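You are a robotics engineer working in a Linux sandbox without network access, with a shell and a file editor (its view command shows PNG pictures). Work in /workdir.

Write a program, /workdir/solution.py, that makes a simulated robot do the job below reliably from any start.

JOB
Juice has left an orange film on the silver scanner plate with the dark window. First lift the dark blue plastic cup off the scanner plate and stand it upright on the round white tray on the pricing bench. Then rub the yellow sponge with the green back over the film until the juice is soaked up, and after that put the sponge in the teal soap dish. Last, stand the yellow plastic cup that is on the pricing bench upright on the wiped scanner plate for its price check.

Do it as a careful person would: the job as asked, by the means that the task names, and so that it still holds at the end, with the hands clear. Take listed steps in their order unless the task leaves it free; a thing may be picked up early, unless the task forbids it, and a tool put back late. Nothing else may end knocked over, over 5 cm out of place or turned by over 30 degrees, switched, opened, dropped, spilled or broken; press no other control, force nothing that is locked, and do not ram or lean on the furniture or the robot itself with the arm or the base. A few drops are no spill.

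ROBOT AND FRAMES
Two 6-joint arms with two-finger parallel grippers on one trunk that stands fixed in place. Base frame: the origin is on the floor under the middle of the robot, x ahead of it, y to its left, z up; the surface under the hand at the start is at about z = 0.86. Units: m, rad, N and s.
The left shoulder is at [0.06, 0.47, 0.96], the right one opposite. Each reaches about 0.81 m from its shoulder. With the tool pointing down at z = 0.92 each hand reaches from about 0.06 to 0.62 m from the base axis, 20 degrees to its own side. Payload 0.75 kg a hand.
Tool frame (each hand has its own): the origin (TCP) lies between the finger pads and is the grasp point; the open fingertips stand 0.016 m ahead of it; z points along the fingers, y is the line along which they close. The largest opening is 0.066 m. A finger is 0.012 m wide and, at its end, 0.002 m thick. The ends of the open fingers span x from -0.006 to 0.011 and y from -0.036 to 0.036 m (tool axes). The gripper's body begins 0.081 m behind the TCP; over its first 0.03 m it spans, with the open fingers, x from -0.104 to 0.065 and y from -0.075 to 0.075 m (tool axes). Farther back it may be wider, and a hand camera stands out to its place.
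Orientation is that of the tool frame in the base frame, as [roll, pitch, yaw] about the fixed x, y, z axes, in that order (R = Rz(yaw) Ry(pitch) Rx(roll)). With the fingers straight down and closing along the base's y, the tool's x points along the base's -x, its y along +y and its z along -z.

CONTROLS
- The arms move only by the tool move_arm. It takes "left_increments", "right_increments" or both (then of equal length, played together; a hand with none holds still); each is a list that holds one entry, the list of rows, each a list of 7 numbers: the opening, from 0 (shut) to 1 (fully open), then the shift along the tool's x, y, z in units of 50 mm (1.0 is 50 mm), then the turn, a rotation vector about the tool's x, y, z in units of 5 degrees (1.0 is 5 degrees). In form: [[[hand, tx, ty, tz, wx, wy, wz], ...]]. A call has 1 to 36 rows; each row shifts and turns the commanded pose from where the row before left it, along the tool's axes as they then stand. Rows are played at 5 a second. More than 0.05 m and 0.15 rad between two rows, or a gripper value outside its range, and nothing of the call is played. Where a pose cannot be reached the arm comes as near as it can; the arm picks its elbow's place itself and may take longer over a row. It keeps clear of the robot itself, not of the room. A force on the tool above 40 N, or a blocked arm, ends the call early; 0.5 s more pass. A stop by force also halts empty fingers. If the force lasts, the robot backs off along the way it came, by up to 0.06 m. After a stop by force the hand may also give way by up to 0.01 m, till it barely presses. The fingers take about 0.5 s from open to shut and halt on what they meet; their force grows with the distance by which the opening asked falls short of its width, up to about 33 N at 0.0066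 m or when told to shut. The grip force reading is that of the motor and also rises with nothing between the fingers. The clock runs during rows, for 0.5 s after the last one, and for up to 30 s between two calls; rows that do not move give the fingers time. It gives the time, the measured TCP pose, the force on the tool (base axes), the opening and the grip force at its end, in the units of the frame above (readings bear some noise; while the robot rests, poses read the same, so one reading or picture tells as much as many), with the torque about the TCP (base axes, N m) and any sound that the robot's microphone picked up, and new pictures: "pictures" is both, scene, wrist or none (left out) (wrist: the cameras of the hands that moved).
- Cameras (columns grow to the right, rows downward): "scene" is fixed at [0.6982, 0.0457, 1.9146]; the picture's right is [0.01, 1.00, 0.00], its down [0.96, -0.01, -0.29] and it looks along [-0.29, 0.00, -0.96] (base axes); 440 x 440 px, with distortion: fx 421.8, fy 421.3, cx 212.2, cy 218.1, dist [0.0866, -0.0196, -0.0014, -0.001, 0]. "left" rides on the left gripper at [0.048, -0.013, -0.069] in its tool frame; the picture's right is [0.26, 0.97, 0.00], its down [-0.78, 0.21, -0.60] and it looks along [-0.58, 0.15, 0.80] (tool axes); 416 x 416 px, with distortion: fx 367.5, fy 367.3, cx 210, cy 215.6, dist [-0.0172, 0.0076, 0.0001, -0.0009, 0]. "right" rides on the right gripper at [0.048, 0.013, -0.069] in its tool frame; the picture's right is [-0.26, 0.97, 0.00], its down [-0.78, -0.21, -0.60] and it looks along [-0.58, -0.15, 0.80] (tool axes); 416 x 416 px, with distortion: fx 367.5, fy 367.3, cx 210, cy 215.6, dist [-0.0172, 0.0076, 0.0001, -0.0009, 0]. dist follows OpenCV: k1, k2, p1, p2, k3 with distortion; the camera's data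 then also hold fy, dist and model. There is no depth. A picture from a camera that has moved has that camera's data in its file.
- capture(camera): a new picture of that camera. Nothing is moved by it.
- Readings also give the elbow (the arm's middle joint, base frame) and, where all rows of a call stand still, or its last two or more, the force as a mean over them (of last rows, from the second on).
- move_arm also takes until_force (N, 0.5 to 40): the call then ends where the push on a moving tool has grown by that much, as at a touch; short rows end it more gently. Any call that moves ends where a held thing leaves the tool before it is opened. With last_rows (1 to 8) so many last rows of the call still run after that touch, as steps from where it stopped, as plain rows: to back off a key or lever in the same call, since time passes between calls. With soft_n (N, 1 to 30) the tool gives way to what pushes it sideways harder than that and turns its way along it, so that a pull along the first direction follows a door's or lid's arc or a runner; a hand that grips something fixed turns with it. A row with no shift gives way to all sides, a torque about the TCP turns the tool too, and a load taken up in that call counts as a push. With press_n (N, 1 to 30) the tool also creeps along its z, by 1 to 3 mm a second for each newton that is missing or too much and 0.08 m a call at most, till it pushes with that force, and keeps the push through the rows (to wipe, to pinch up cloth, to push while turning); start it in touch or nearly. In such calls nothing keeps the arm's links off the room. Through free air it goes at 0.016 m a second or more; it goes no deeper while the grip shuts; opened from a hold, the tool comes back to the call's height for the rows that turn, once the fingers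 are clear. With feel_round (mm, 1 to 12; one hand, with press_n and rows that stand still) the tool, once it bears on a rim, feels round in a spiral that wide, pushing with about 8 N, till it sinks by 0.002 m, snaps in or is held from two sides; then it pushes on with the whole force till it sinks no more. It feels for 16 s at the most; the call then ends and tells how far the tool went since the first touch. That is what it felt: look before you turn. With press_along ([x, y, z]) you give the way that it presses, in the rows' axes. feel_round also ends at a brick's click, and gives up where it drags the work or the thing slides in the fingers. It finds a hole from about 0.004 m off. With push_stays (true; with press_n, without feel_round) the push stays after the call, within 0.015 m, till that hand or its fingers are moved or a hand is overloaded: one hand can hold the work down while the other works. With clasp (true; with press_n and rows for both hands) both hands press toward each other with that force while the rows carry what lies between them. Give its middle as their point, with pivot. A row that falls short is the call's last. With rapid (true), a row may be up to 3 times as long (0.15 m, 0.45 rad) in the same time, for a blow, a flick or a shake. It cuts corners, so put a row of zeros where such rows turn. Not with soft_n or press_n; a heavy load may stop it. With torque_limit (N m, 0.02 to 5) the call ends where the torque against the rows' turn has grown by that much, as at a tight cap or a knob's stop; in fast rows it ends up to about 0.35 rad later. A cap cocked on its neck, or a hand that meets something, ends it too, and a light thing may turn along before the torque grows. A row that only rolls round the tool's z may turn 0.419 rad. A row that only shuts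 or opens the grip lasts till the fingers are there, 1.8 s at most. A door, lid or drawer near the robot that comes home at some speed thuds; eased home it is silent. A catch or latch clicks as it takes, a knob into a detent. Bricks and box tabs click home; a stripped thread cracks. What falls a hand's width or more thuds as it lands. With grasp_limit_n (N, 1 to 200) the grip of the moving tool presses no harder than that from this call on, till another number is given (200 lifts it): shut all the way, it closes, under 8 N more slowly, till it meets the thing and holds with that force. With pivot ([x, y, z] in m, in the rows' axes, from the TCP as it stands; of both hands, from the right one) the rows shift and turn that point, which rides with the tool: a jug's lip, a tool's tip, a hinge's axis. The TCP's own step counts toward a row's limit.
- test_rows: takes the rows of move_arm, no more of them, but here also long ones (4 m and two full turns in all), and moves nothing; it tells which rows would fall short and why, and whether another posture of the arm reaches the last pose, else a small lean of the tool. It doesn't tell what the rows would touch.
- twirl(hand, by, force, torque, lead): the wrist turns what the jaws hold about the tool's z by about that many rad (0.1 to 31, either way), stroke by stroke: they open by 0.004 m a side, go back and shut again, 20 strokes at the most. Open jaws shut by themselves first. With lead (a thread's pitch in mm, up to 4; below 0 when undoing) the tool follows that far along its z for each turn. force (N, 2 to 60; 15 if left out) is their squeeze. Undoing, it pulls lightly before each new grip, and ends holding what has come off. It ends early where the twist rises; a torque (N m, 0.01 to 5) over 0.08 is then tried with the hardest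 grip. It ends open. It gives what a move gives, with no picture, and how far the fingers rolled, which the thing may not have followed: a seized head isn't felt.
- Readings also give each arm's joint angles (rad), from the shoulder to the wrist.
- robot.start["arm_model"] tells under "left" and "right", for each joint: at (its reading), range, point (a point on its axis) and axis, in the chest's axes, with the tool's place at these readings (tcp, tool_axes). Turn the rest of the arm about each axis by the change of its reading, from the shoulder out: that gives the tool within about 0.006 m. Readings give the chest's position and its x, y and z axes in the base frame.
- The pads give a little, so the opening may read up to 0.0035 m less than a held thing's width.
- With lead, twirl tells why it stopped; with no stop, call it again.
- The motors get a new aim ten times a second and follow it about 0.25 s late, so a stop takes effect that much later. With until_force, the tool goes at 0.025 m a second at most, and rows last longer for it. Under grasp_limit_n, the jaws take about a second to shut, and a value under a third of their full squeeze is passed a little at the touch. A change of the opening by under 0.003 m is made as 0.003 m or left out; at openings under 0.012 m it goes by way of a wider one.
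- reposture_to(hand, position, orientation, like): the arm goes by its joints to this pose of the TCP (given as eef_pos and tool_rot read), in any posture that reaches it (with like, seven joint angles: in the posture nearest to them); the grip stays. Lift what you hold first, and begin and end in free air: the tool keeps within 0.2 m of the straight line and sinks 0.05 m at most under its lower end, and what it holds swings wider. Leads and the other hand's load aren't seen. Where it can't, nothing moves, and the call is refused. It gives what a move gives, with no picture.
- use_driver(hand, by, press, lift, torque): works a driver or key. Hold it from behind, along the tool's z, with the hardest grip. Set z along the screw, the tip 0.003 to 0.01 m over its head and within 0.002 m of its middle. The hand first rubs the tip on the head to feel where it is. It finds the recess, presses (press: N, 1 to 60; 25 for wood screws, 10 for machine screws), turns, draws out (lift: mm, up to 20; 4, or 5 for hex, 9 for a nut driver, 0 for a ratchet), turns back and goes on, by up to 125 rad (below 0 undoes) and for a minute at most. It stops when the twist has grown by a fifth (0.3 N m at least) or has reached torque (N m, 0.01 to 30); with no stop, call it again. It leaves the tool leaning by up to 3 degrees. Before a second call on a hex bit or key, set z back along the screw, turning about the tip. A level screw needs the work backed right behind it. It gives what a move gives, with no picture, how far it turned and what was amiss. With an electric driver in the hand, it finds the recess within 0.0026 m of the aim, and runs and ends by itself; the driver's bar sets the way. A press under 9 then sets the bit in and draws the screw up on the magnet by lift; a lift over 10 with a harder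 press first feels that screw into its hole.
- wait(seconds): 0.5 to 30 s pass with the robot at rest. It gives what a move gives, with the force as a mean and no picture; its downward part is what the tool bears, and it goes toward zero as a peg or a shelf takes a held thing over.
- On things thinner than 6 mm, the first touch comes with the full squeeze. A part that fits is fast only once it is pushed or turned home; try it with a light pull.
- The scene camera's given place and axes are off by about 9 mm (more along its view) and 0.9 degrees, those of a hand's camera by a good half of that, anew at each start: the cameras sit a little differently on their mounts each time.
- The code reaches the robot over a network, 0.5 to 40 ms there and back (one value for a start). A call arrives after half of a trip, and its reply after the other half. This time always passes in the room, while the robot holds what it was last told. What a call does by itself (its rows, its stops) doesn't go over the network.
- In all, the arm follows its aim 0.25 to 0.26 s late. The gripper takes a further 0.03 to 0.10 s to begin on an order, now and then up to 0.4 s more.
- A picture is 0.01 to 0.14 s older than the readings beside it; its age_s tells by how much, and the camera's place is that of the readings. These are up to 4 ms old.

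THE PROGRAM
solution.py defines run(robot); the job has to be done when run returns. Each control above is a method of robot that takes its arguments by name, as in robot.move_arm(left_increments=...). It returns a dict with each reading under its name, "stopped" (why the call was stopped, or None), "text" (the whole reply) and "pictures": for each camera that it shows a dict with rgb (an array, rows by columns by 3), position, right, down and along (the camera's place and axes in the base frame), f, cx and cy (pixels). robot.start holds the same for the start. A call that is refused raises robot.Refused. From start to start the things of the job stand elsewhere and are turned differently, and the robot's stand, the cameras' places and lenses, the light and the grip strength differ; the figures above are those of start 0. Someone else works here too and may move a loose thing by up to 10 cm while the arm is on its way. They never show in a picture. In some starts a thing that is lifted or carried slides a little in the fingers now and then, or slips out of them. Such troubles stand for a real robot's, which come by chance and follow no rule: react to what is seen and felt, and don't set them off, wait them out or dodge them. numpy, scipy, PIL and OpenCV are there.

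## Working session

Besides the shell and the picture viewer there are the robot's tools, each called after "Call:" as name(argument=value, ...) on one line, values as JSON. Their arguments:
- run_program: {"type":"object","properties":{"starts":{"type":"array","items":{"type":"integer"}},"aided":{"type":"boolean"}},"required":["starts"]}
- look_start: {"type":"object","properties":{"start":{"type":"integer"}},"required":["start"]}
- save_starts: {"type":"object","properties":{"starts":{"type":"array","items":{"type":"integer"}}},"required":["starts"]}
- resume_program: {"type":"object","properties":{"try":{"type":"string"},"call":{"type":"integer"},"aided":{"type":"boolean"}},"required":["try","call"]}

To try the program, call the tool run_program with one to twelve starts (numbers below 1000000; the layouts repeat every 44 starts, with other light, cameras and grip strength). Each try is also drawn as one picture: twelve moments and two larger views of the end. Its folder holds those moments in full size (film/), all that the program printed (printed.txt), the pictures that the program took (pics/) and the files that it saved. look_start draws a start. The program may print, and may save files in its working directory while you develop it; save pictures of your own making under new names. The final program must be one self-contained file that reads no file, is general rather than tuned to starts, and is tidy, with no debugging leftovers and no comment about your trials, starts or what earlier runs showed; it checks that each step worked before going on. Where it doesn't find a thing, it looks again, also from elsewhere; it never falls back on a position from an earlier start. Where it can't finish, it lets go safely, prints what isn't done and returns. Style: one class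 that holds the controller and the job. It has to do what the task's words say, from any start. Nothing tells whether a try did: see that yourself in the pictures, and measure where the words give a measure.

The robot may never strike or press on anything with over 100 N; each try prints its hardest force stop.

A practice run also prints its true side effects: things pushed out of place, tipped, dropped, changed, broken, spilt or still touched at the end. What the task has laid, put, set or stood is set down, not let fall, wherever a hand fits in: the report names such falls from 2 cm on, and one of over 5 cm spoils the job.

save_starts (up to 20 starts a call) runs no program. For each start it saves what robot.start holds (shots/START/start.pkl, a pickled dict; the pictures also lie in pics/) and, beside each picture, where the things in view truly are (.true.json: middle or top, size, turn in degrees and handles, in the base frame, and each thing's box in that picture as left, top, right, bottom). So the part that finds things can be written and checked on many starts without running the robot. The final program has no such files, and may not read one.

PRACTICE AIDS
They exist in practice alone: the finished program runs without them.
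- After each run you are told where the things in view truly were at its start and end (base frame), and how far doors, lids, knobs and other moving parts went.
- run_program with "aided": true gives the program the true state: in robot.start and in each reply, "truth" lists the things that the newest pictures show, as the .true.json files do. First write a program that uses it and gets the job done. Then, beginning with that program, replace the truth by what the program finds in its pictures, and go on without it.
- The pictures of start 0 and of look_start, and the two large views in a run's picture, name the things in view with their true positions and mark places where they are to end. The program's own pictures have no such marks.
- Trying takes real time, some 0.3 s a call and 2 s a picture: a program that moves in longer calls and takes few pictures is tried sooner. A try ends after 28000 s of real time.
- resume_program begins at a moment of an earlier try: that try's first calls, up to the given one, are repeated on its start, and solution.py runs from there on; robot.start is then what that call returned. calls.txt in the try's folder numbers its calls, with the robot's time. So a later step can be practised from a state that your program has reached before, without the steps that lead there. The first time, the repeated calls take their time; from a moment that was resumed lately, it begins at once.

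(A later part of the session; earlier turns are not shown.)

```bash
cd /workdir; ls; ls dev runs; wc -l dev/p*.py; cat dev/build.sh
```

```text
dev
pics
runs
shots
solution.py
start0
dev:
base.py
build.sh
e1.py
e2.py
geo.py
mont.py
p1_geometry.py
p2_vision.py
p3_arm.py
p4_job.py
p5_debug.py
show.py
t_vis.py

runs:
003_start0
004_start0
004_start1
004_start10
004_start11
004_start14
004_start23
004_start3
004_start8
005_start0
  154 dev/p1_geometry.py
  263 dev/p2_vision.py
  139 dev/p3_arm.py
  446 dev/p4_job.py
   46 dev/p5_debug.py
 1048 total
#!/bin/bash
cd /workdir
if [ "$1" = final ]; then cat dev/p1_geometry.py dev/p2_vision.py dev/p3_arm.py dev/p4_job.py | grep -v '^ *dbg(' > solution.py
else cat dev/p1_geometry.py dev/p2_vision.py dev/p3_arm.py dev/p4_job.py dev/p5_debug.py $1 > solution.py; fi
python3 -c "import runpy; runpy.run_path('solution.py')"
```

```bash
cd /workdir; cat dev/p1_geometry.py dev/p2_vision.py
```

```text
"""Clear the scanner plate, sponge the juice off it and set the yellow cup on it.

The cameras and both wrists are first calibrated on the fingers and on the plate.
Things are found by fitting their shapes to the pictures, and every grasp is chosen
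so that one hold reaches all the places where the thing has to go.
Poses are 4 x 4 matrices in the base frame; a thing's origin is the middle of its foot.
"""
from itertools import product
from types import SimpleNamespace

import cv2
import numpy as np
from scipy.ndimage import gaussian_filter1d, map_coordinates
from scipy.optimize import least_squares
from scipy.spatial.transform import Rotation


# ---------------------------------------------------------------- geometry

def frame(position=(0, 0, 0), turn=(0, 0, 0)):
    """Pose from a position and a rotation vector."""
    pose = np.eye(4)
    pose[:3, :3] = cv2.Rodrigues(np.array(turn, float))[0]
    pose[:3, 3] = position
    return pose


def about_y(angle):
    return frame(turn=(0, angle, 0))


def about_z(angle):
    return frame(turn=(0, 0, angle))


def level(x, y, z, yaw=0.0):
    return frame((x, y, z), (0, 0, yaw))


def raised(pose, height):
    return frame((0, 0, height)) @ pose


def at_height(pose, z):
    return raised(pose, z - pose[2, 3])


def nudged(pose, change):
    """The pose shifted and turned in its own axes by a 6-vector."""
    return pose @ frame(change[:3], change[3:])


def leaning(position, heading, tilt):
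    """Tool pose whose fingers lean from straight down by `tilt` toward `heading`."""
    return level(*position, heading) @ about_y(np.pi - tilt)


def apply(pose, points):
    return np.asarray(points) @ pose[:3, :3].T + pose[:3, 3]


def turn_of(pose):
    return Rotation.from_matrix(pose[:3, :3]).as_rotvec()


def yaw_of(pose):
    """Heading of a level thing or of a leaning tool."""
    return np.arctan2(-pose[0, 1], pose[1, 1])


def gap(a, b):
    """Horizontal distance between two poses."""
    return np.linalg.norm(a[:2, 3] - b[:2, 3])


def wrap(angle, period=2 * np.pi):
    return (angle + period / 2) % period - period / 2


def ring(radius, z, count=32):
    angle = np.arange(count) * 2 * np.pi / count
    return np.c_[radius * np.cos(angle), radius * np.sin(angle), np.full(count, z)]


def rounded(length, width, radius, z):
    """Outline of a rectangle with round corners."""
    angle = np.linspace(0, np.pi / 2, 6)
    corner = np.c_[length / 2 - radius * (1 - np.cos(angle)),
                   width / 2 - radius * (1 - np.sin(angle)), np.full(6, z)]
    return np.vstack([corner * (sx, sy, 1) for sx, sy in product((1, -1), repeat=2)])


def edge_marks(corners, count):
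    """Rows of (point, direction) along a chain of edges; the bright side is on the left."""
    share = np.linspace(0.1, 0.9, count)[:, None]
    corners = np.asarray(corners, float)
    return np.vstack([np.c_[a + share * (b - a), np.tile(b - a, (count, 1))]
                      for a, b in zip(corners, corners[1:])])


def rectangle(length, width):
    signs = np.array([(1, 1, 0), (-1, 1, 0), (-1, -1, 0), (1, -1, 0), (1, 1, 0)])
    return signs * (length / 2, width / 2, 0)


# ---------------------------------------------------------------- the things and the hand

BENCH_Z = 0.86
PLATE_Z = BENCH_Z + 0.002
WORK_AREA = ((0.17, -0.75), (0.86, 0.75))
PLATE_SIZE, WINDOW_SIZE = (0.28, 0.20), (0.15, 0.11)
TRAY_RADIUS, TRAY_HEIGHT, TRAY_FLOOR = 0.125, 0.03, 0.006
CUP_RADIUS, CUP_FOOT, CUP_HEIGHT = 0.036, 0.028, 0.10
SPONGE_LENGTH, SPONGE_WIDTH, SPONGE_HEIGHT = 0.09, 0.06, 0.032
DISH_LENGTH, DISH_WIDTH, DISH_HEIGHT, DISH_FLOOR = 0.125, 0.09, 0.024, 0.006

BLUE_CUP, YELLOW_CUP, SPONGE, DISH, TRAY = "blue cup", "yellow cup", "sponge", "soap dish", "tray"

# Range of hue (degrees), pale and strong saturation, once the bench has been made grey.
COLOURS = {BLUE_CUP: (205, 245, 0.24, 0.42), YELLOW_CUP: (40, 68, 0.24, 0.45),
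           SPONGE: (95, 160, 0.2, 0.3), DISH: (168, 198, 0.28, 0.5)}

# Corner points of the coloured part of each thing.
CUP_SHAPE = np.vstack([ring(CUP_FOOT, 0), ring(CUP_RADIUS, CUP_HEIGHT)])
SHAPES = {BLUE_CUP: CUP_SHAPE, YELLOW_CUP: CUP_SHAPE,
          SPONGE: np.vstack([rounded(SPONGE_LENGTH, SPONGE_WIDTH, 0.007, z)
                             for z in (0.023, SPONGE_HEIGHT)]),
          DISH: np.vstack([rounded(DISH_LENGTH - 0.014, DISH_WIDTH - 0.014, 0.018, 0),
                           rounded(DISH_LENGTH, DISH_WIDTH, 0.025, DISH_HEIGHT)])}

PLATE_MARKS = np.vstack([edge_marks(rectangle(*PLATE_SIZE), 16),
                         edge_marks(rectangle(*WINDOW_SIZE)[::-1], 20)])
TRAY_MARKS = np.c_[ring(TRAY_RADIUS, TRAY_HEIGHT, 48), np.roll(ring(0.1, 0, 48), -12, axis=0)]

# Outline of one open fingertip as the hand's camera sees it, in tool axes.
FINGERTIP = np.array([(0.0118, 0.0405, 0.0028), (0.0096, 0.0331, 0.0164),
                      (-0.0006, 0.0330, 0.0158), (-0.0132, 0.0365, -0.0185)])
FINGER_MARKS = np.vstack([edge_marks(FINGERTIP[::-1], 9), edge_marks(FINGERTIP * (1, -1, 1), 9)])
FULL_OPENING = 0.066
TIP_LEAD = 0.016

# Convex parts of the gripper in tool axes: its rail, its spine and one open finger.
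RAIL = np.array(list(product((-0.04, 0.04), (-0.078, 0, 0.078), (-0.081, -0.14))))
SPINE = np.array(list(product((-0.106, 0.067), (-0.032, 0.032), (-0.081, -0.14))))
FINGER = np.vstack([FINGERTIP, list(product((-0.03, 0.02), (0.033, 0.07), (-0.081,)))])
HAND_POINTS = np.vstack([RAIL, SPINE, list(product((0.035, 0.06), (-0.025, 0.025), (-0.06,))),
                         list(product((0.015,), (-0.06, 0.06), (-0.04,)))])
TIP_POINTS = np.array(list(product((0.01,), (-0.036, 0.036), (TIP_LEAD,))))

# What has to be kept clear of: half length and half width of a core, its rim, its height.
BULK = {BLUE_CUP: (0, 0, CUP_RADIUS, CUP_HEIGHT), YELLOW_CUP: (0, 0, CUP_RADIUS, CUP_HEIGHT),
        SPONGE: (SPONGE_LENGTH / 2, SPONGE_WIDTH / 2, 0, SPONGE_HEIGHT),
        DISH: (DISH_LENGTH / 2 - 0.02, DISH_WIDTH / 2 - 0.02, 0.02, DISH_HEIGHT),
        TRAY: (0, 0, TRAY_RADIUS, TRAY_HEIGHT)}


# ---------------------------------------------------------------- pictures

def camera_pose(picture):
    """The camera's pose as the robot tells it."""
    axes = np.column_stack([picture["right"], picture["down"], picture["along"]])
    return frame(picture["position"], Rotation.from_matrix(axes).as_rotvec())


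def make_view(picture, pose, bench_colour):
    """A picture with its camera, scaled so that the bench is grey of brightness 1."""
    rgb = cv2.GaussianBlur((picture["rgb"] / bench_colour).astype(np.float32), (0, 0), 0.7)
    hue, saturation, value = cv2.split(cv2.cvtColor(rgb, cv2.COLOR_RGB2HSV))
    masks = {}
    for name, (low, high, pale, strong) in COLOURS.items():
        tinted = (hue > low) & (hue < high) & (saturation > pale) & (saturation * value > 0.09)
        count, labels = cv2.connectedComponents(tinted.astype(np.uint8))
        seeds = np.bincount(labels[tinted & (saturation > strong)], minlength=count)
        masks[name] = (seeds > 10 + 0.2 * np.bincount(labels.ravel()))[labels]
    lens = np.array([[picture["f"], 0, picture["cx"]],
                     [0, picture.get("fy", picture["f"]), picture["cy"]], [0, 0, 1]])
    return SimpleNamespace(rgb=rgb, hue=hue, saturation=saturation, value=value, masks=masks,
                           coloured=np.any(list(masks.values()), axis=0), pose=pose, lens=lens,
                           dist=np.array(picture.get("dist", np.zeros(5)), float),
                           robot=np.zeros(value.shape, bool))


def to_pixels(view, local):
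    """Pixels of points that are given in the camera's axes."""
    x, y = np.moveaxis(local[..., :2] / np.maximum(local[..., 2:], 0.005), -1, 0)
    k1, k2, p1, p2, k3 = view.dist
    r2 = np.minimum(x * x + y * y, 1.2)
    gain = 1 + r2 * (k1 + r2 * (k2 + r2 * k3)) + 2 * (p1 * y + p2 * x)
    bent = np.stack([x * gain + p2 * r2, y * gain + p1 * r2], -1)
    return bent * view.lens.diagonal()[:2] + view.lens[:2, 2]


def project(view, points):
    return to_pixels(view, apply(np.linalg.inv(view.pose), points))


def ground(view, pixels, z):
    """Where the rays through the pixels meet the height z."""
    flat = cv2.undistortPoints(np.array(pixels, float).reshape(-1, 1, 2), view.lens, view.dist)
    rays = np.c_[flat[:, 0], np.ones(len(flat))] @ view.pose[:3, :3].T
    return view.pose[:3, 3] + rays * (z - view.pose[2, 3]) / np.minimum(rays[:, 2:], -0.01)


def softened(errors, scale):
    """Errors whose squares grow only slowly beyond `scale`, so that outliers count little."""
    return np.sign(errors) * scale * np.sqrt(np.log1p(np.square(errors / scale)))


def sample(image, pixels, outside=np.nan):
    return map_coordinates(np.asarray(image, np.float32), [pixels[..., 1], pixels[..., 0]],
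                           order=1, cval=outside)


def grown(mask, pixels):
    return cv2.dilate(mask.astype(np.uint8), np.ones((2 * pixels + 1,) * 2, np.uint8)) > 0


def hull_of(pixels):
    return pixels[cv2.convexHull(pixels.astype(np.float32), returnPoints=False)[:, 0]]


def silhouette(view, points):
    """Mask of what a convex body covers in the picture."""
    mask = np.zeros(view.value.shape, np.uint8)
    cv2.fillConvexPoly(mask, np.round(hull_of(project(view, points))).astype(np.int32), 1)
    return mask > 0


def bench_grid(step, z):
    (x0, y0), (x1, y1) = WORK_AREA
    x, y = np.mgrid[x0:x1:step, y0:y1:step]
    return np.stack([x, y, np.full(x.shape, z)], -1)


def on_bench(point):
    return bool(np.all(point[:2] > WORK_AREA[0]) and np.all(point[:2] < WORK_AREA[1]))


def measure_bench_colour(picture):
    view = make_view(picture, camera_pose(picture), 1.0)
    rows, columns = np.mgrid[0:view.value.shape[0]:4, 0:view.value.shape[1]:4].reshape(2, -1)
    places = ground(view, np.c_[columns, rows], BENCH_Z)[:, :2]
    plain = np.all((places > WORK_AREA[0]) & (places < WORK_AREA[1]), axis=1)
    plain &= view.saturation[rows, columns] < 0.4
    plain &= view.value[rows, columns] > 0.6 * np.percentile(view.value[rows, columns][plain], 70)
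    return np.median(view.rgb[rows[plain], columns[plain]], axis=0)


def mark_pixels(view, marks, poses):
    """Pixels of edge marks at poses in the camera's axes, and the way to their bright side."""
    axes = np.swapaxes(poses[..., :3, :3], -1, -2)
    local = marks[:, :3] @ axes + poses[..., None, :3, 3]
    pixels = to_pixels(view, local)
    along = to_pixels(view, local + 0.01 * marks[:, 3:] @ axes) - pixels
    across = along[..., ::-1] * (1, -1)
    return pixels, across / (np.linalg.norm(across, axis=-1, keepdims=True) + 1e-9)


def edge_errors(match, pose):
    """Pixels by which matched edges miss their marks at a pose in the camera's axes."""
    offsets = to_pixels(match.view, apply(pose, match.points)) - match.pixels
    return np.sum(offsets * match.across, axis=1)


def match_edges(view, grey, marks, pose_of, spread, search):
    """Lay edge marks on a picture; `grey` is NaN where they are hidden.

    pose_of(change) gives their pose in the camera's axes, `spread` is the likely size of
    each change and `search` the first search width in pixels. Random changes are narrowed
    down to the best ones, and then the marks are drawn onto the nearest edges.
    """
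    grey = np.log(np.maximum(grey, 0) + 0.1)
    random = np.random.default_rng(0)
    change, covariance = np.zeros(len(spread)), np.diag(np.square(spread))
    for width in np.geomspace(search, 2.5, 7):
        changes = random.multivariate_normal(change, 1.5 * covariance, 200 * len(spread))
        pixels, across = mark_pixels(view, marks, np.array([pose_of(c) for c in changes]))
        contrast = sample(grey, pixels + width * across) - sample(grey, pixels - width * across)
        score = np.clip(np.nan_to_num(contrast, nan=0.08), -0.1, 0.6).sum(axis=1)
        best = changes[np.argsort(score)[-len(changes) // 20:]]
        change, covariance = best.mean(axis=0), np.cov(best.T)
    for width in (6, 4, 3):
        pixels, across = mark_pixels(view, marks, pose_of(change))
        steps = np.arange(-width, width + 0.01, 0.125)
        lines = pixels[:, None] + across[:, None] * steps[:, None]
        slope = gaussian_filter1d(sample(np.exp(grey), lines), 4, order=1) / 0.125
        peak = np.nan_to_num(slope).argmax(axis=1)
        found = (slope.max(axis=1) > 0.03) & (np.abs(steps[peak]) < width - 1)
        match = SimpleNamespace(view=view, points=marks[found, :3], across=across[found],
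                                pixels=lines[found, peak[found]])
        change = least_squares(
            lambda c: np.r_[softened(edge_errors(match, pose_of(c)), width / 5), 0.3 * c / spread],
            change, x_scale=spread).x
    good = np.abs(edge_errors(match, pose_of(change))) < 1.0
    return SimpleNamespace(view=view, points=match.points[good], across=match.across[good],
                           pixels=match.pixels[good], share=good.sum() / len(marks), change=change)


def scan_bench(view, marks, z, yaws):
    """The level pose anywhere on the bench at which edge marks show the most contrast."""
    step, border = 0.005, 40
    grid = bench_grid(step, z + marks[0, 2])
    grey = np.where(view.robot, np.nan, np.log(view.rgb.min(axis=2) + 0.1))
    flat = np.pad(sample(grey, project(view, grid)), border, constant_values=np.nan)
    windows = np.lib.stride_tricks.sliding_window_view(flat, grid.shape[:2])
    side = np.cross((0, 0, 1), marks[:, 3:])
    side *= 0.008 / np.linalg.norm(side, axis=1, keepdims=True)
    best_score, best = -np.inf, None
    for yaw in yaws:
        bright, dark = (np.rint(apply(about_z(yaw), marks[:, :3] + s)[:, :2] / step).astype(int)
                        + border for s in (side, -side))
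        score = sum(np.clip(np.nan_to_num(windows[i, j] - windows[k, m]), -0.3, 0.3)
                    for (i, j), (k, m) in zip(bright, dark))
        if score.max() > best_score:
            x, y, _ = grid[np.unravel_index(score.argmax(), score.shape)]
            best_score, best = score.max(), level(x, y, z, yaw)
    return best


def bare_grey(view):
    """Brightness of the picture, NaN on the robot and on coloured things."""
    things = cv2.morphologyEx(view.coloured.astype(np.uint8), cv2.MORPH_OPEN, np.ones((3, 3)))
    return np.where(view.robot | grown(things, 1), np.nan, view.rgb.min(axis=2))


def match_plate(view, plate):
    to_camera = np.linalg.inv(view.pose) @ plate
    match = match_edges(view, bare_grey(view), PLATE_MARKS,
                        lambda c: frame(turn=c[3:]) @ to_camera @ frame(c[:3]),
                        np.array([0.015, 0.015, 0.006, 0.03, 0.03, 0.03]),
                        0.02 * view.lens[0, 0] / to_camera[2, 3])
    return match if match.share > 0.35 else None


def match_fingers(view, mount):
    match = match_edges(view, np.minimum(view.value, 0.8), FINGER_MARKS,
                        lambda c: np.linalg.inv(frame(c) @ mount), np.full(3, 0.005), 25)
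    return match if match.share > 0.6 else None


def find_tray(view):
    rough = scan_bench(view, TRAY_MARKS, BENCH_Z, [0.0])
    to_camera = np.linalg.inv(view.pose) @ rough
    match = match_edges(view, bare_grey(view), TRAY_MARKS, lambda c: to_camera @ frame(c),
                        np.array([0.006, 0.006, 0.0001]), 5)
    return frame((*match.change[:2], 0)) @ rough if match.share > 0.4 else None


def outline_errors(view, points, pixels):
    """How far pixels lie outside (+) or inside (-) the outline of a convex body."""
    hull = hull_of(project(view, points))
    normals = (np.roll(hull, -1, axis=0) - hull)[:, ::-1] * (1, -1)
    normals /= np.linalg.norm(normals, axis=1, keepdims=True) + 1e-9
    return np.max(pixels @ normals.T - np.sum(hull * normals, axis=1), axis=1)


def blobs(view, name):
    """Patches of a thing's colour, each with the part of its outline that nothing hides."""
    mask = cv2.medianBlur(view.masks[name].astype(np.uint8), 3)
    hidden = view.robot | (view.value < 0.3) | (view.coloured & ~grown(mask, 1))
    hidden = np.pad(hidden[1:-1, 1:-1] & (mask[1:-1, 1:-1] == 0), 1, constant_values=True)
    unclear = grown(hidden, 2)
    glare = grown(view.value > 1.2, 1) & ~hidden
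    count, labels = cv2.connectedComponents(grown(mask, 2).astype(np.uint8))
    for label in range(1, count):
        patch = mask * (labels == label)
        span = cv2.fillConvexPoly(patch.copy(), cv2.convexHull(cv2.findNonZero(patch)), 1)
        patch |= span & glare
        contours = cv2.findContours(patch, cv2.RETR_EXTERNAL, cv2.CHAIN_APPROX_NONE)[0]
        cv2.drawContours(patch, contours, -1, 1, cv2.FILLED)
        outline = np.vstack(contours)[:, 0]
        outline = outline[~unclear[outline[:, 1], outline[:, 0]]]
        middle = ground(view, np.argwhere(patch).mean(axis=0)[::-1],
                        BENCH_Z + SHAPES[name][:, 2].mean())[0]
        scale = np.linalg.norm(middle - view.pose[:3, 3]) / view.lens[0, 0]
        if len(outline) > 20 and patch.sum() * scale ** 2 > 0.0008 and on_bench(middle):
            yield SimpleNamespace(mask=patch > 0, hidden=hidden, middle=middle,
                                  outline=outline[::1 + len(outline) // 200])


def fit_shape(view, blob, shape, guess):
    """Slide and turn a shape from a guessed pose onto a blob; gives (quality, pose)."""
    spread = np.array([0.04, 0.04, 0.002, 1.0, 0.6])  # shift, yaw, blur of the blob's edge
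    size = np.sqrt(blob.mask.sum())
    weight = 4 / np.sqrt(len(blob.outline))

    def pose_of(change):
        return level(*(guess[:3, 3] + change[:3]), change[3]) @ frame(-guess[:3, 3]) @ guess

    def misses(change):
        return outline_errors(view, apply(pose_of(change), shape), blob.outline) + change[4]

    change = np.zeros(5)
    for scale in (size / 8, 0.6 + size / 200):
        change = least_squares(lambda c: np.r_[weight * softened(misses(c), scale), c / spread],
                               change, x_scale=spread, max_nfev=20).x
    body = silhouette(view, apply(pose_of(change), shape))
    overlap = np.sum(body & blob.mask) / np.sum((body & ~blob.hidden) | blob.mask)
    on_outline = np.mean(np.abs(misses(change)) < 1 + size / 100)
    return overlap * (0.5 + 0.5 * on_outline), pose_of(change)


def find_thing(view, name, last=None):
    """Pose of a thing that stands on the bench in the usual way, or None."""
    if name == TRAY:
        return find_tray(view)
    yaws = (0.0, 1.05, 2.1) if name in (SPONGE, DISH) else (0.0,)
    fits = []
    for blob in blobs(view, name):
        guesses = [level(*blob.middle[:2], BENCH_Z, yaw) for yaw in yaws]
        for guess in ([] if last is None else [last]) + guesses:
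            fits.append(fit_shape(view, blob, SHAPES[name], guess))
            if fits[-1][0] > 0.88:
                break
    quality, pose = max(fits, key=lambda fit: fit[0], default=(0, None))
    dbg('find', name, [round(f[0], 2) for f in fits], pose)
    return pose if quality > 0.72 and on_bench(pose[:3, 3]) else None
```

```bash
cd /workdir; cat dev/p3_arm.py dev/p5_debug.py
```

```text
def find_film(view, plate):
    """Points of the plate, in its axes, that are orange, and the share of it that is in view."""
    x, y = np.mgrid[-0.135:0.135:FILM_CELL, -0.095:0.095:FILM_CELL]
    cells = np.stack([x, y, np.zeros(x.shape)], -1)
    pixels = project(view, apply(plate, cells))
    red, green, blue = np.moveaxis(view.rgb, -1, 0)
    orange = (red - blue > 0.12) & (green - blue > 0.05) & (red - green > 0.04)
    seen = sample(view.robot | grown(view.coloured, 3), pixels, outside=1) < 0.1
    film = seen & (sample(orange, pixels, outside=0) > 0.5)
    film = cv2.morphologyEx(film.astype(np.uint8), cv2.MORPH_OPEN, np.ones((2, 2))) > 0
    return cells[film], seen.mean()


# ---------------------------------------------------------------- the arms

FILM_CELL = 0.002
MOVING_JOINTS = [0, 1, 3, 4, 5, 6]
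STRAIGHT_MARGIN = 0.005
TRAVEL_Z = 1.05


def make_arm(side, start):
    """Sizes, limits and state of one arm: waist, shoulder, elbow and a three-joint wrist."""
    model = start["arm_model"][side]
    mirror = np.sign(model["axis"][0][2])
    signs = np.array([mirror, 1, 1, mirror, 1, mirror])
    joints = np.array(model["at"])[MOVING_JOINTS] * signs
    shoulder, elbow, wrist = np.array(model["point"])[[1, 3, 5]]
    upper = apply(about_z(-joints[0]), elbow - shoulder)
    return SimpleNamespace(
        side=side, signs=signs, shoulder=shoulder + start["chest position"],
        lengths=np.linalg.norm([upper, wrist - elbow, model["tcp"] - wrist], axis=1),
        crook=np.arctan2(upper[0], upper[2]) - joints[1],
        limits=np.array(model["range"])[MOVING_JOINTS],
        offsets=np.zeros(6),  # true joint angles less their readings
        mount=None,  # the hand camera's pose in tool axes
        command=joints, aim=joints, sense=np.zeros(6), trim=np.zeros(6), opening=1.0, load=None)


def forward(arm, joints):
    waist = about_z(joints[0])
    upper = waist @ about_y(joints[1] + arm.crook)
    fore = waist @ about_y(joints[1] + joints[2])
    tool = fore @ about_z(joints[3]) @ about_y(joints[4]) @ about_z(joints[5])
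    tool[:3, 3] = arm.shoulder + arm.lengths @ [upper[:3, 2], fore[:3, 2], tool[:3, 2]]
    return tool


def inverse(arm, pose):
    """Joint angles for a pose, drawn in level if it is too far, and the reach left to spare."""
    upper, fore, hand = arm.lengths
    x, y, z = pose[:3, 3] - hand * pose[:3, 2] - arm.shoulder
    longest = upper + fore - STRAIGHT_MARGIN
    out = min(np.hypot(x, y), np.sqrt(longest ** 2 - z ** 2))
    bend = np.arccos((out ** 2 + z ** 2 - upper ** 2 - fore ** 2) / (2 * upper * fore))
    lean = np.arctan2(out, z) - np.arctan2(fore * np.sin(bend), upper + fore * np.cos(bend))
    waist = np.arctan2(y, x)
    wrist = (about_z(waist) @ about_y(lean + bend)).T @ pose
    joints = np.array([waist, lean - arm.crook, bend + arm.crook,
                       np.arctan2(wrist[1, 2], wrist[0, 2]), np.arccos(np.clip(wrist[2, 2], -1, 1)),
                       np.arctan2(wrist[2, 1], -wrist[2, 0])])
    return joints, longest - np.linalg.norm((x, y, z))


def bearing(arm, pose):
    """Direction from the shoulder to a pose."""
    return np.arctan2(pose[1, 3] - arm.shoulder[1], pose[0, 3] - arm.shoulder[0])


def strain(arm, pose):
    """How awkward a pose is for the arm; infinite if it cannot be taken."""
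    joints, spare = inverse(arm, pose)
    room = np.minimum(joints - arm.limits[:, 0], arm.limits[:, 1] - joints).min()
    if spare < 0 or room < 0.06 or joints[4] < 0.17 or abs(joints[3]) > 2.0:
        return np.inf
    return (max(0, 1 - spare / 0.015) ** 2 + 3 * max(0, 1 - joints[4] / 0.45) ** 2
            + 0.1 * joints[5] ** 2 + 0.2 * joints[3] ** 2)


def friction_lag(arm, joints, sense):
    """How far the joints stay off their command when they last moved in the given sense."""
    reach = np.linalg.norm(forward(arm, joints)[:2, 3] - arm.shoulder[:2])
    rising = np.array([-0.002, -0.006, -0.006, -0.006, -0.003, -0.002])
    falling = np.array([0.003, 0.003 + 0.05 * reach, 0.008, 0.002, 0.006, 0.003])
    return (rising * (1 + sense) + falling * (1 - sense)) / 2


def line(start, end, step):
    """Poses along a straight line."""
    change = np.linalg.inv(start) @ end
    shift, turn = change[:3, 3], turn_of(change)
    count = int(max(np.linalg.norm(shift), 0.25 * np.linalg.norm(turn)) / step) + 1
    return [start @ frame(shift * k / count, turn * k / count) for k in range(1, count + 1)]


def swing(arm, start, end, step):
    """Poses on a way on which the wrist swings round the shoulder, easing in and out."""
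    def polar(pose):
        wrist = pose @ frame((0, 0, -arm.lengths[2]))
        waist = bearing(arm, wrist)
        lean = about_z(-yaw_of(pose)) @ pose @ about_y(np.pi)
        return np.r_[waist, gap(wrist, frame(arm.shoulder)), pose[2, 3],
                     wrap(yaw_of(pose) - waist), turn_of(lean)]

    a, b = polar(start), polar(end)
    length = np.linalg.norm((b - a) * (max(a[1], b[1]) + 0.1, 1, 1, 0.25, 0.25, 0.25, 0.25))
    share = np.linspace(0, 1, int(1.3 * length / step) + 2)[1:]
    poses = []
    for s in share - 0.1 * np.sin(2 * np.pi * share):
        waist, out, z, heading, *lean = a + s * (b - a)
        wrist = level(*arm.shoulder, waist) @ level(out, 0, 0, heading) @ frame(turn=lean)
        poses.append(at_height(wrist @ about_y(np.pi) @ frame((0, 0, arm.lengths[2])), z))
    return poses


def clearance(points, things):
    """Least distance from points to the given things."""
    least = np.inf
    for name, pose in things.items():
        half_x, half_y, rim, height = BULK[name]
        local = (points - pose[:3, 3]) @ pose[:3, :3]
        beside = np.hypot(*np.maximum(np.abs(local[:, :2]) - (half_x, half_y), 0).T) - rim
        least = min(least, np.maximum(beside, np.abs(local[:, 2] - height / 2) - height / 2).min())
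    return least


def cup_hold(tilt, side):
    """The tool's pose in a cup's axes when it pinches the wall below the rim."""
    taper = (CUP_RADIUS - CUP_FOOT) / CUP_HEIGHT
    depth = 0.034 * np.cos(tilt) ** 0.6 - TIP_LEAD * np.cos(tilt)
    place = (0.002, side * (CUP_RADIUS - 0.0015 - taper * depth), CUP_HEIGHT - depth)
    return frame(place, (-side * taper, 0, 0)) @ about_y(np.pi - tilt)


def sponge_hold(tilt):
    """The tool's pose in the sponge's axes when it grips its long sides."""
    return leaning((-0.002, 0, 0.011 + TIP_LEAD * np.cos(tilt) + 0.01 * np.sin(tilt)), 0, tilt)


import pickle as _pk, traceback as _tb
_L=[]; _V=[]; _S={'n':0,'t':0,'truth':[],'cand':[]}
def _f(a):
    if isinstance(a,np.ndarray) and a.shape==(4,4): return '(%.0f %.0f %.0f y%.0f)'%(*(a[:3,3]*1e3),np.degrees(yaw_of(a)))
    if isinstance(a,np.ndarray): return str(np.round(a,3).tolist())
    if isinstance(a,dict): return ' '.join(k[:2]+_f(v) for k,v in a.items())
    if isinstance(a,(list,tuple)): return '['+' '.join(_f(x) for x in a)+']'
    if isinstance(a,(float,np.floating)): return '%.3g'%a
    return str(a)
def _truth():
    o=[]
    for t in _S['truth']:
        if t['name'] in('plastic cup','round tray','soap dish','sponge'):
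            o.append('%s(%.0f %.0f %.0f %s)'%(t['name'][:2],*(np.array(t['centre'])*1e3),'top%.0f'%(t['top_z']*1e3) if 'top_z' in t else 't%s'%t.get('tilt')))
    old=_S.get('old',[]); _S['old']=o
    return ' '.join(x for x in o if x not in old)
def dbg(tag,*a):
    if tag=='cand': _S['cand'].append(a); return
    if _S['cand']: _L.append('      plan '+_f(min(_S['cand'],key=lambda c:c[0]))); _S['cand']=[]
    if tag in('follow','settle','open'):
        j,arm,n=a; T=j.tool(arm); A=j.aimed(arm); e=apply(about_z(-yaw_of(A)),T[:3,3]-A[:3,3])*1e3
        s='%s %s %s e[%.1f %.1f %.1f] r%.1f F%s w%.1f/%.0f'%(arm.side[0],n,_f(T),*e,np.degrees(np.linalg.norm(turn_of(np.linalg.inv(A)@T))),_f([round(x) for x in j.reading[arm.side+'_ft_force']]),j.width(arm)*1e3,j.reading[arm.side+'_finger_force'])
    elif tag=='view':
        _V.append(dict(cam=a[0],pose=a[1].pose,robot=np.packbits(a[1].robot),pic=a[2],truth=_S['truth'],call=_S['n'],bench=_S['job'].bench_colours[a[0]],plate=_S['job'].plate,tools={m.side:_S['job'].tool(m) for m in _S['job'].arms},things=dict(_S['job'].things)))
        s='#%d %s %s'%(len(_V)-1,a[0],_truth())
    else: s=' '.join(_f(x) for x in a)
    _L.append('%d %.0fs %s %s'%(_S['n'],_S['t'],tag,s))
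class _R:
    def __init__(s,r): s.r=r; s.start=r.start; s.Refused=r.Refused; _S['truth']=r.start.get('truth',[])
    def __getattr__(s,n):
        def f(**k):
            _S['n']+=1; o=getattr(s.r,n)(**k); _S['t']=o.get('clock',_S['t']); _S['truth']=o.get('truth') or _S['truth']
            x=[l for l in o['text'].split('\n') if not l.startswith(('left_','right_','chest','clock')) and 'joints allow' not in l]
            if n!='capture' and (x or o['stopped']): dbg('TEXT',o['stopped'],x)
            if n=='capture' and 'cap' not in _S: _S['cap']=1; dbg('keys',list(o)[:6])
            return o
        return f
def run(robot):
    try:
        _S['job']=ScannerJob(_R(robot)); _S['job'].run()
    except Exception as e:
        _L.append(_tb.format_exc()[-700:]); print('CRASH',repr(e))
    finally:
        open('log.txt','w').write('\n'.join(_L)+'\n'); _pk.dump(_V,open('views.pkl','wb'))
```

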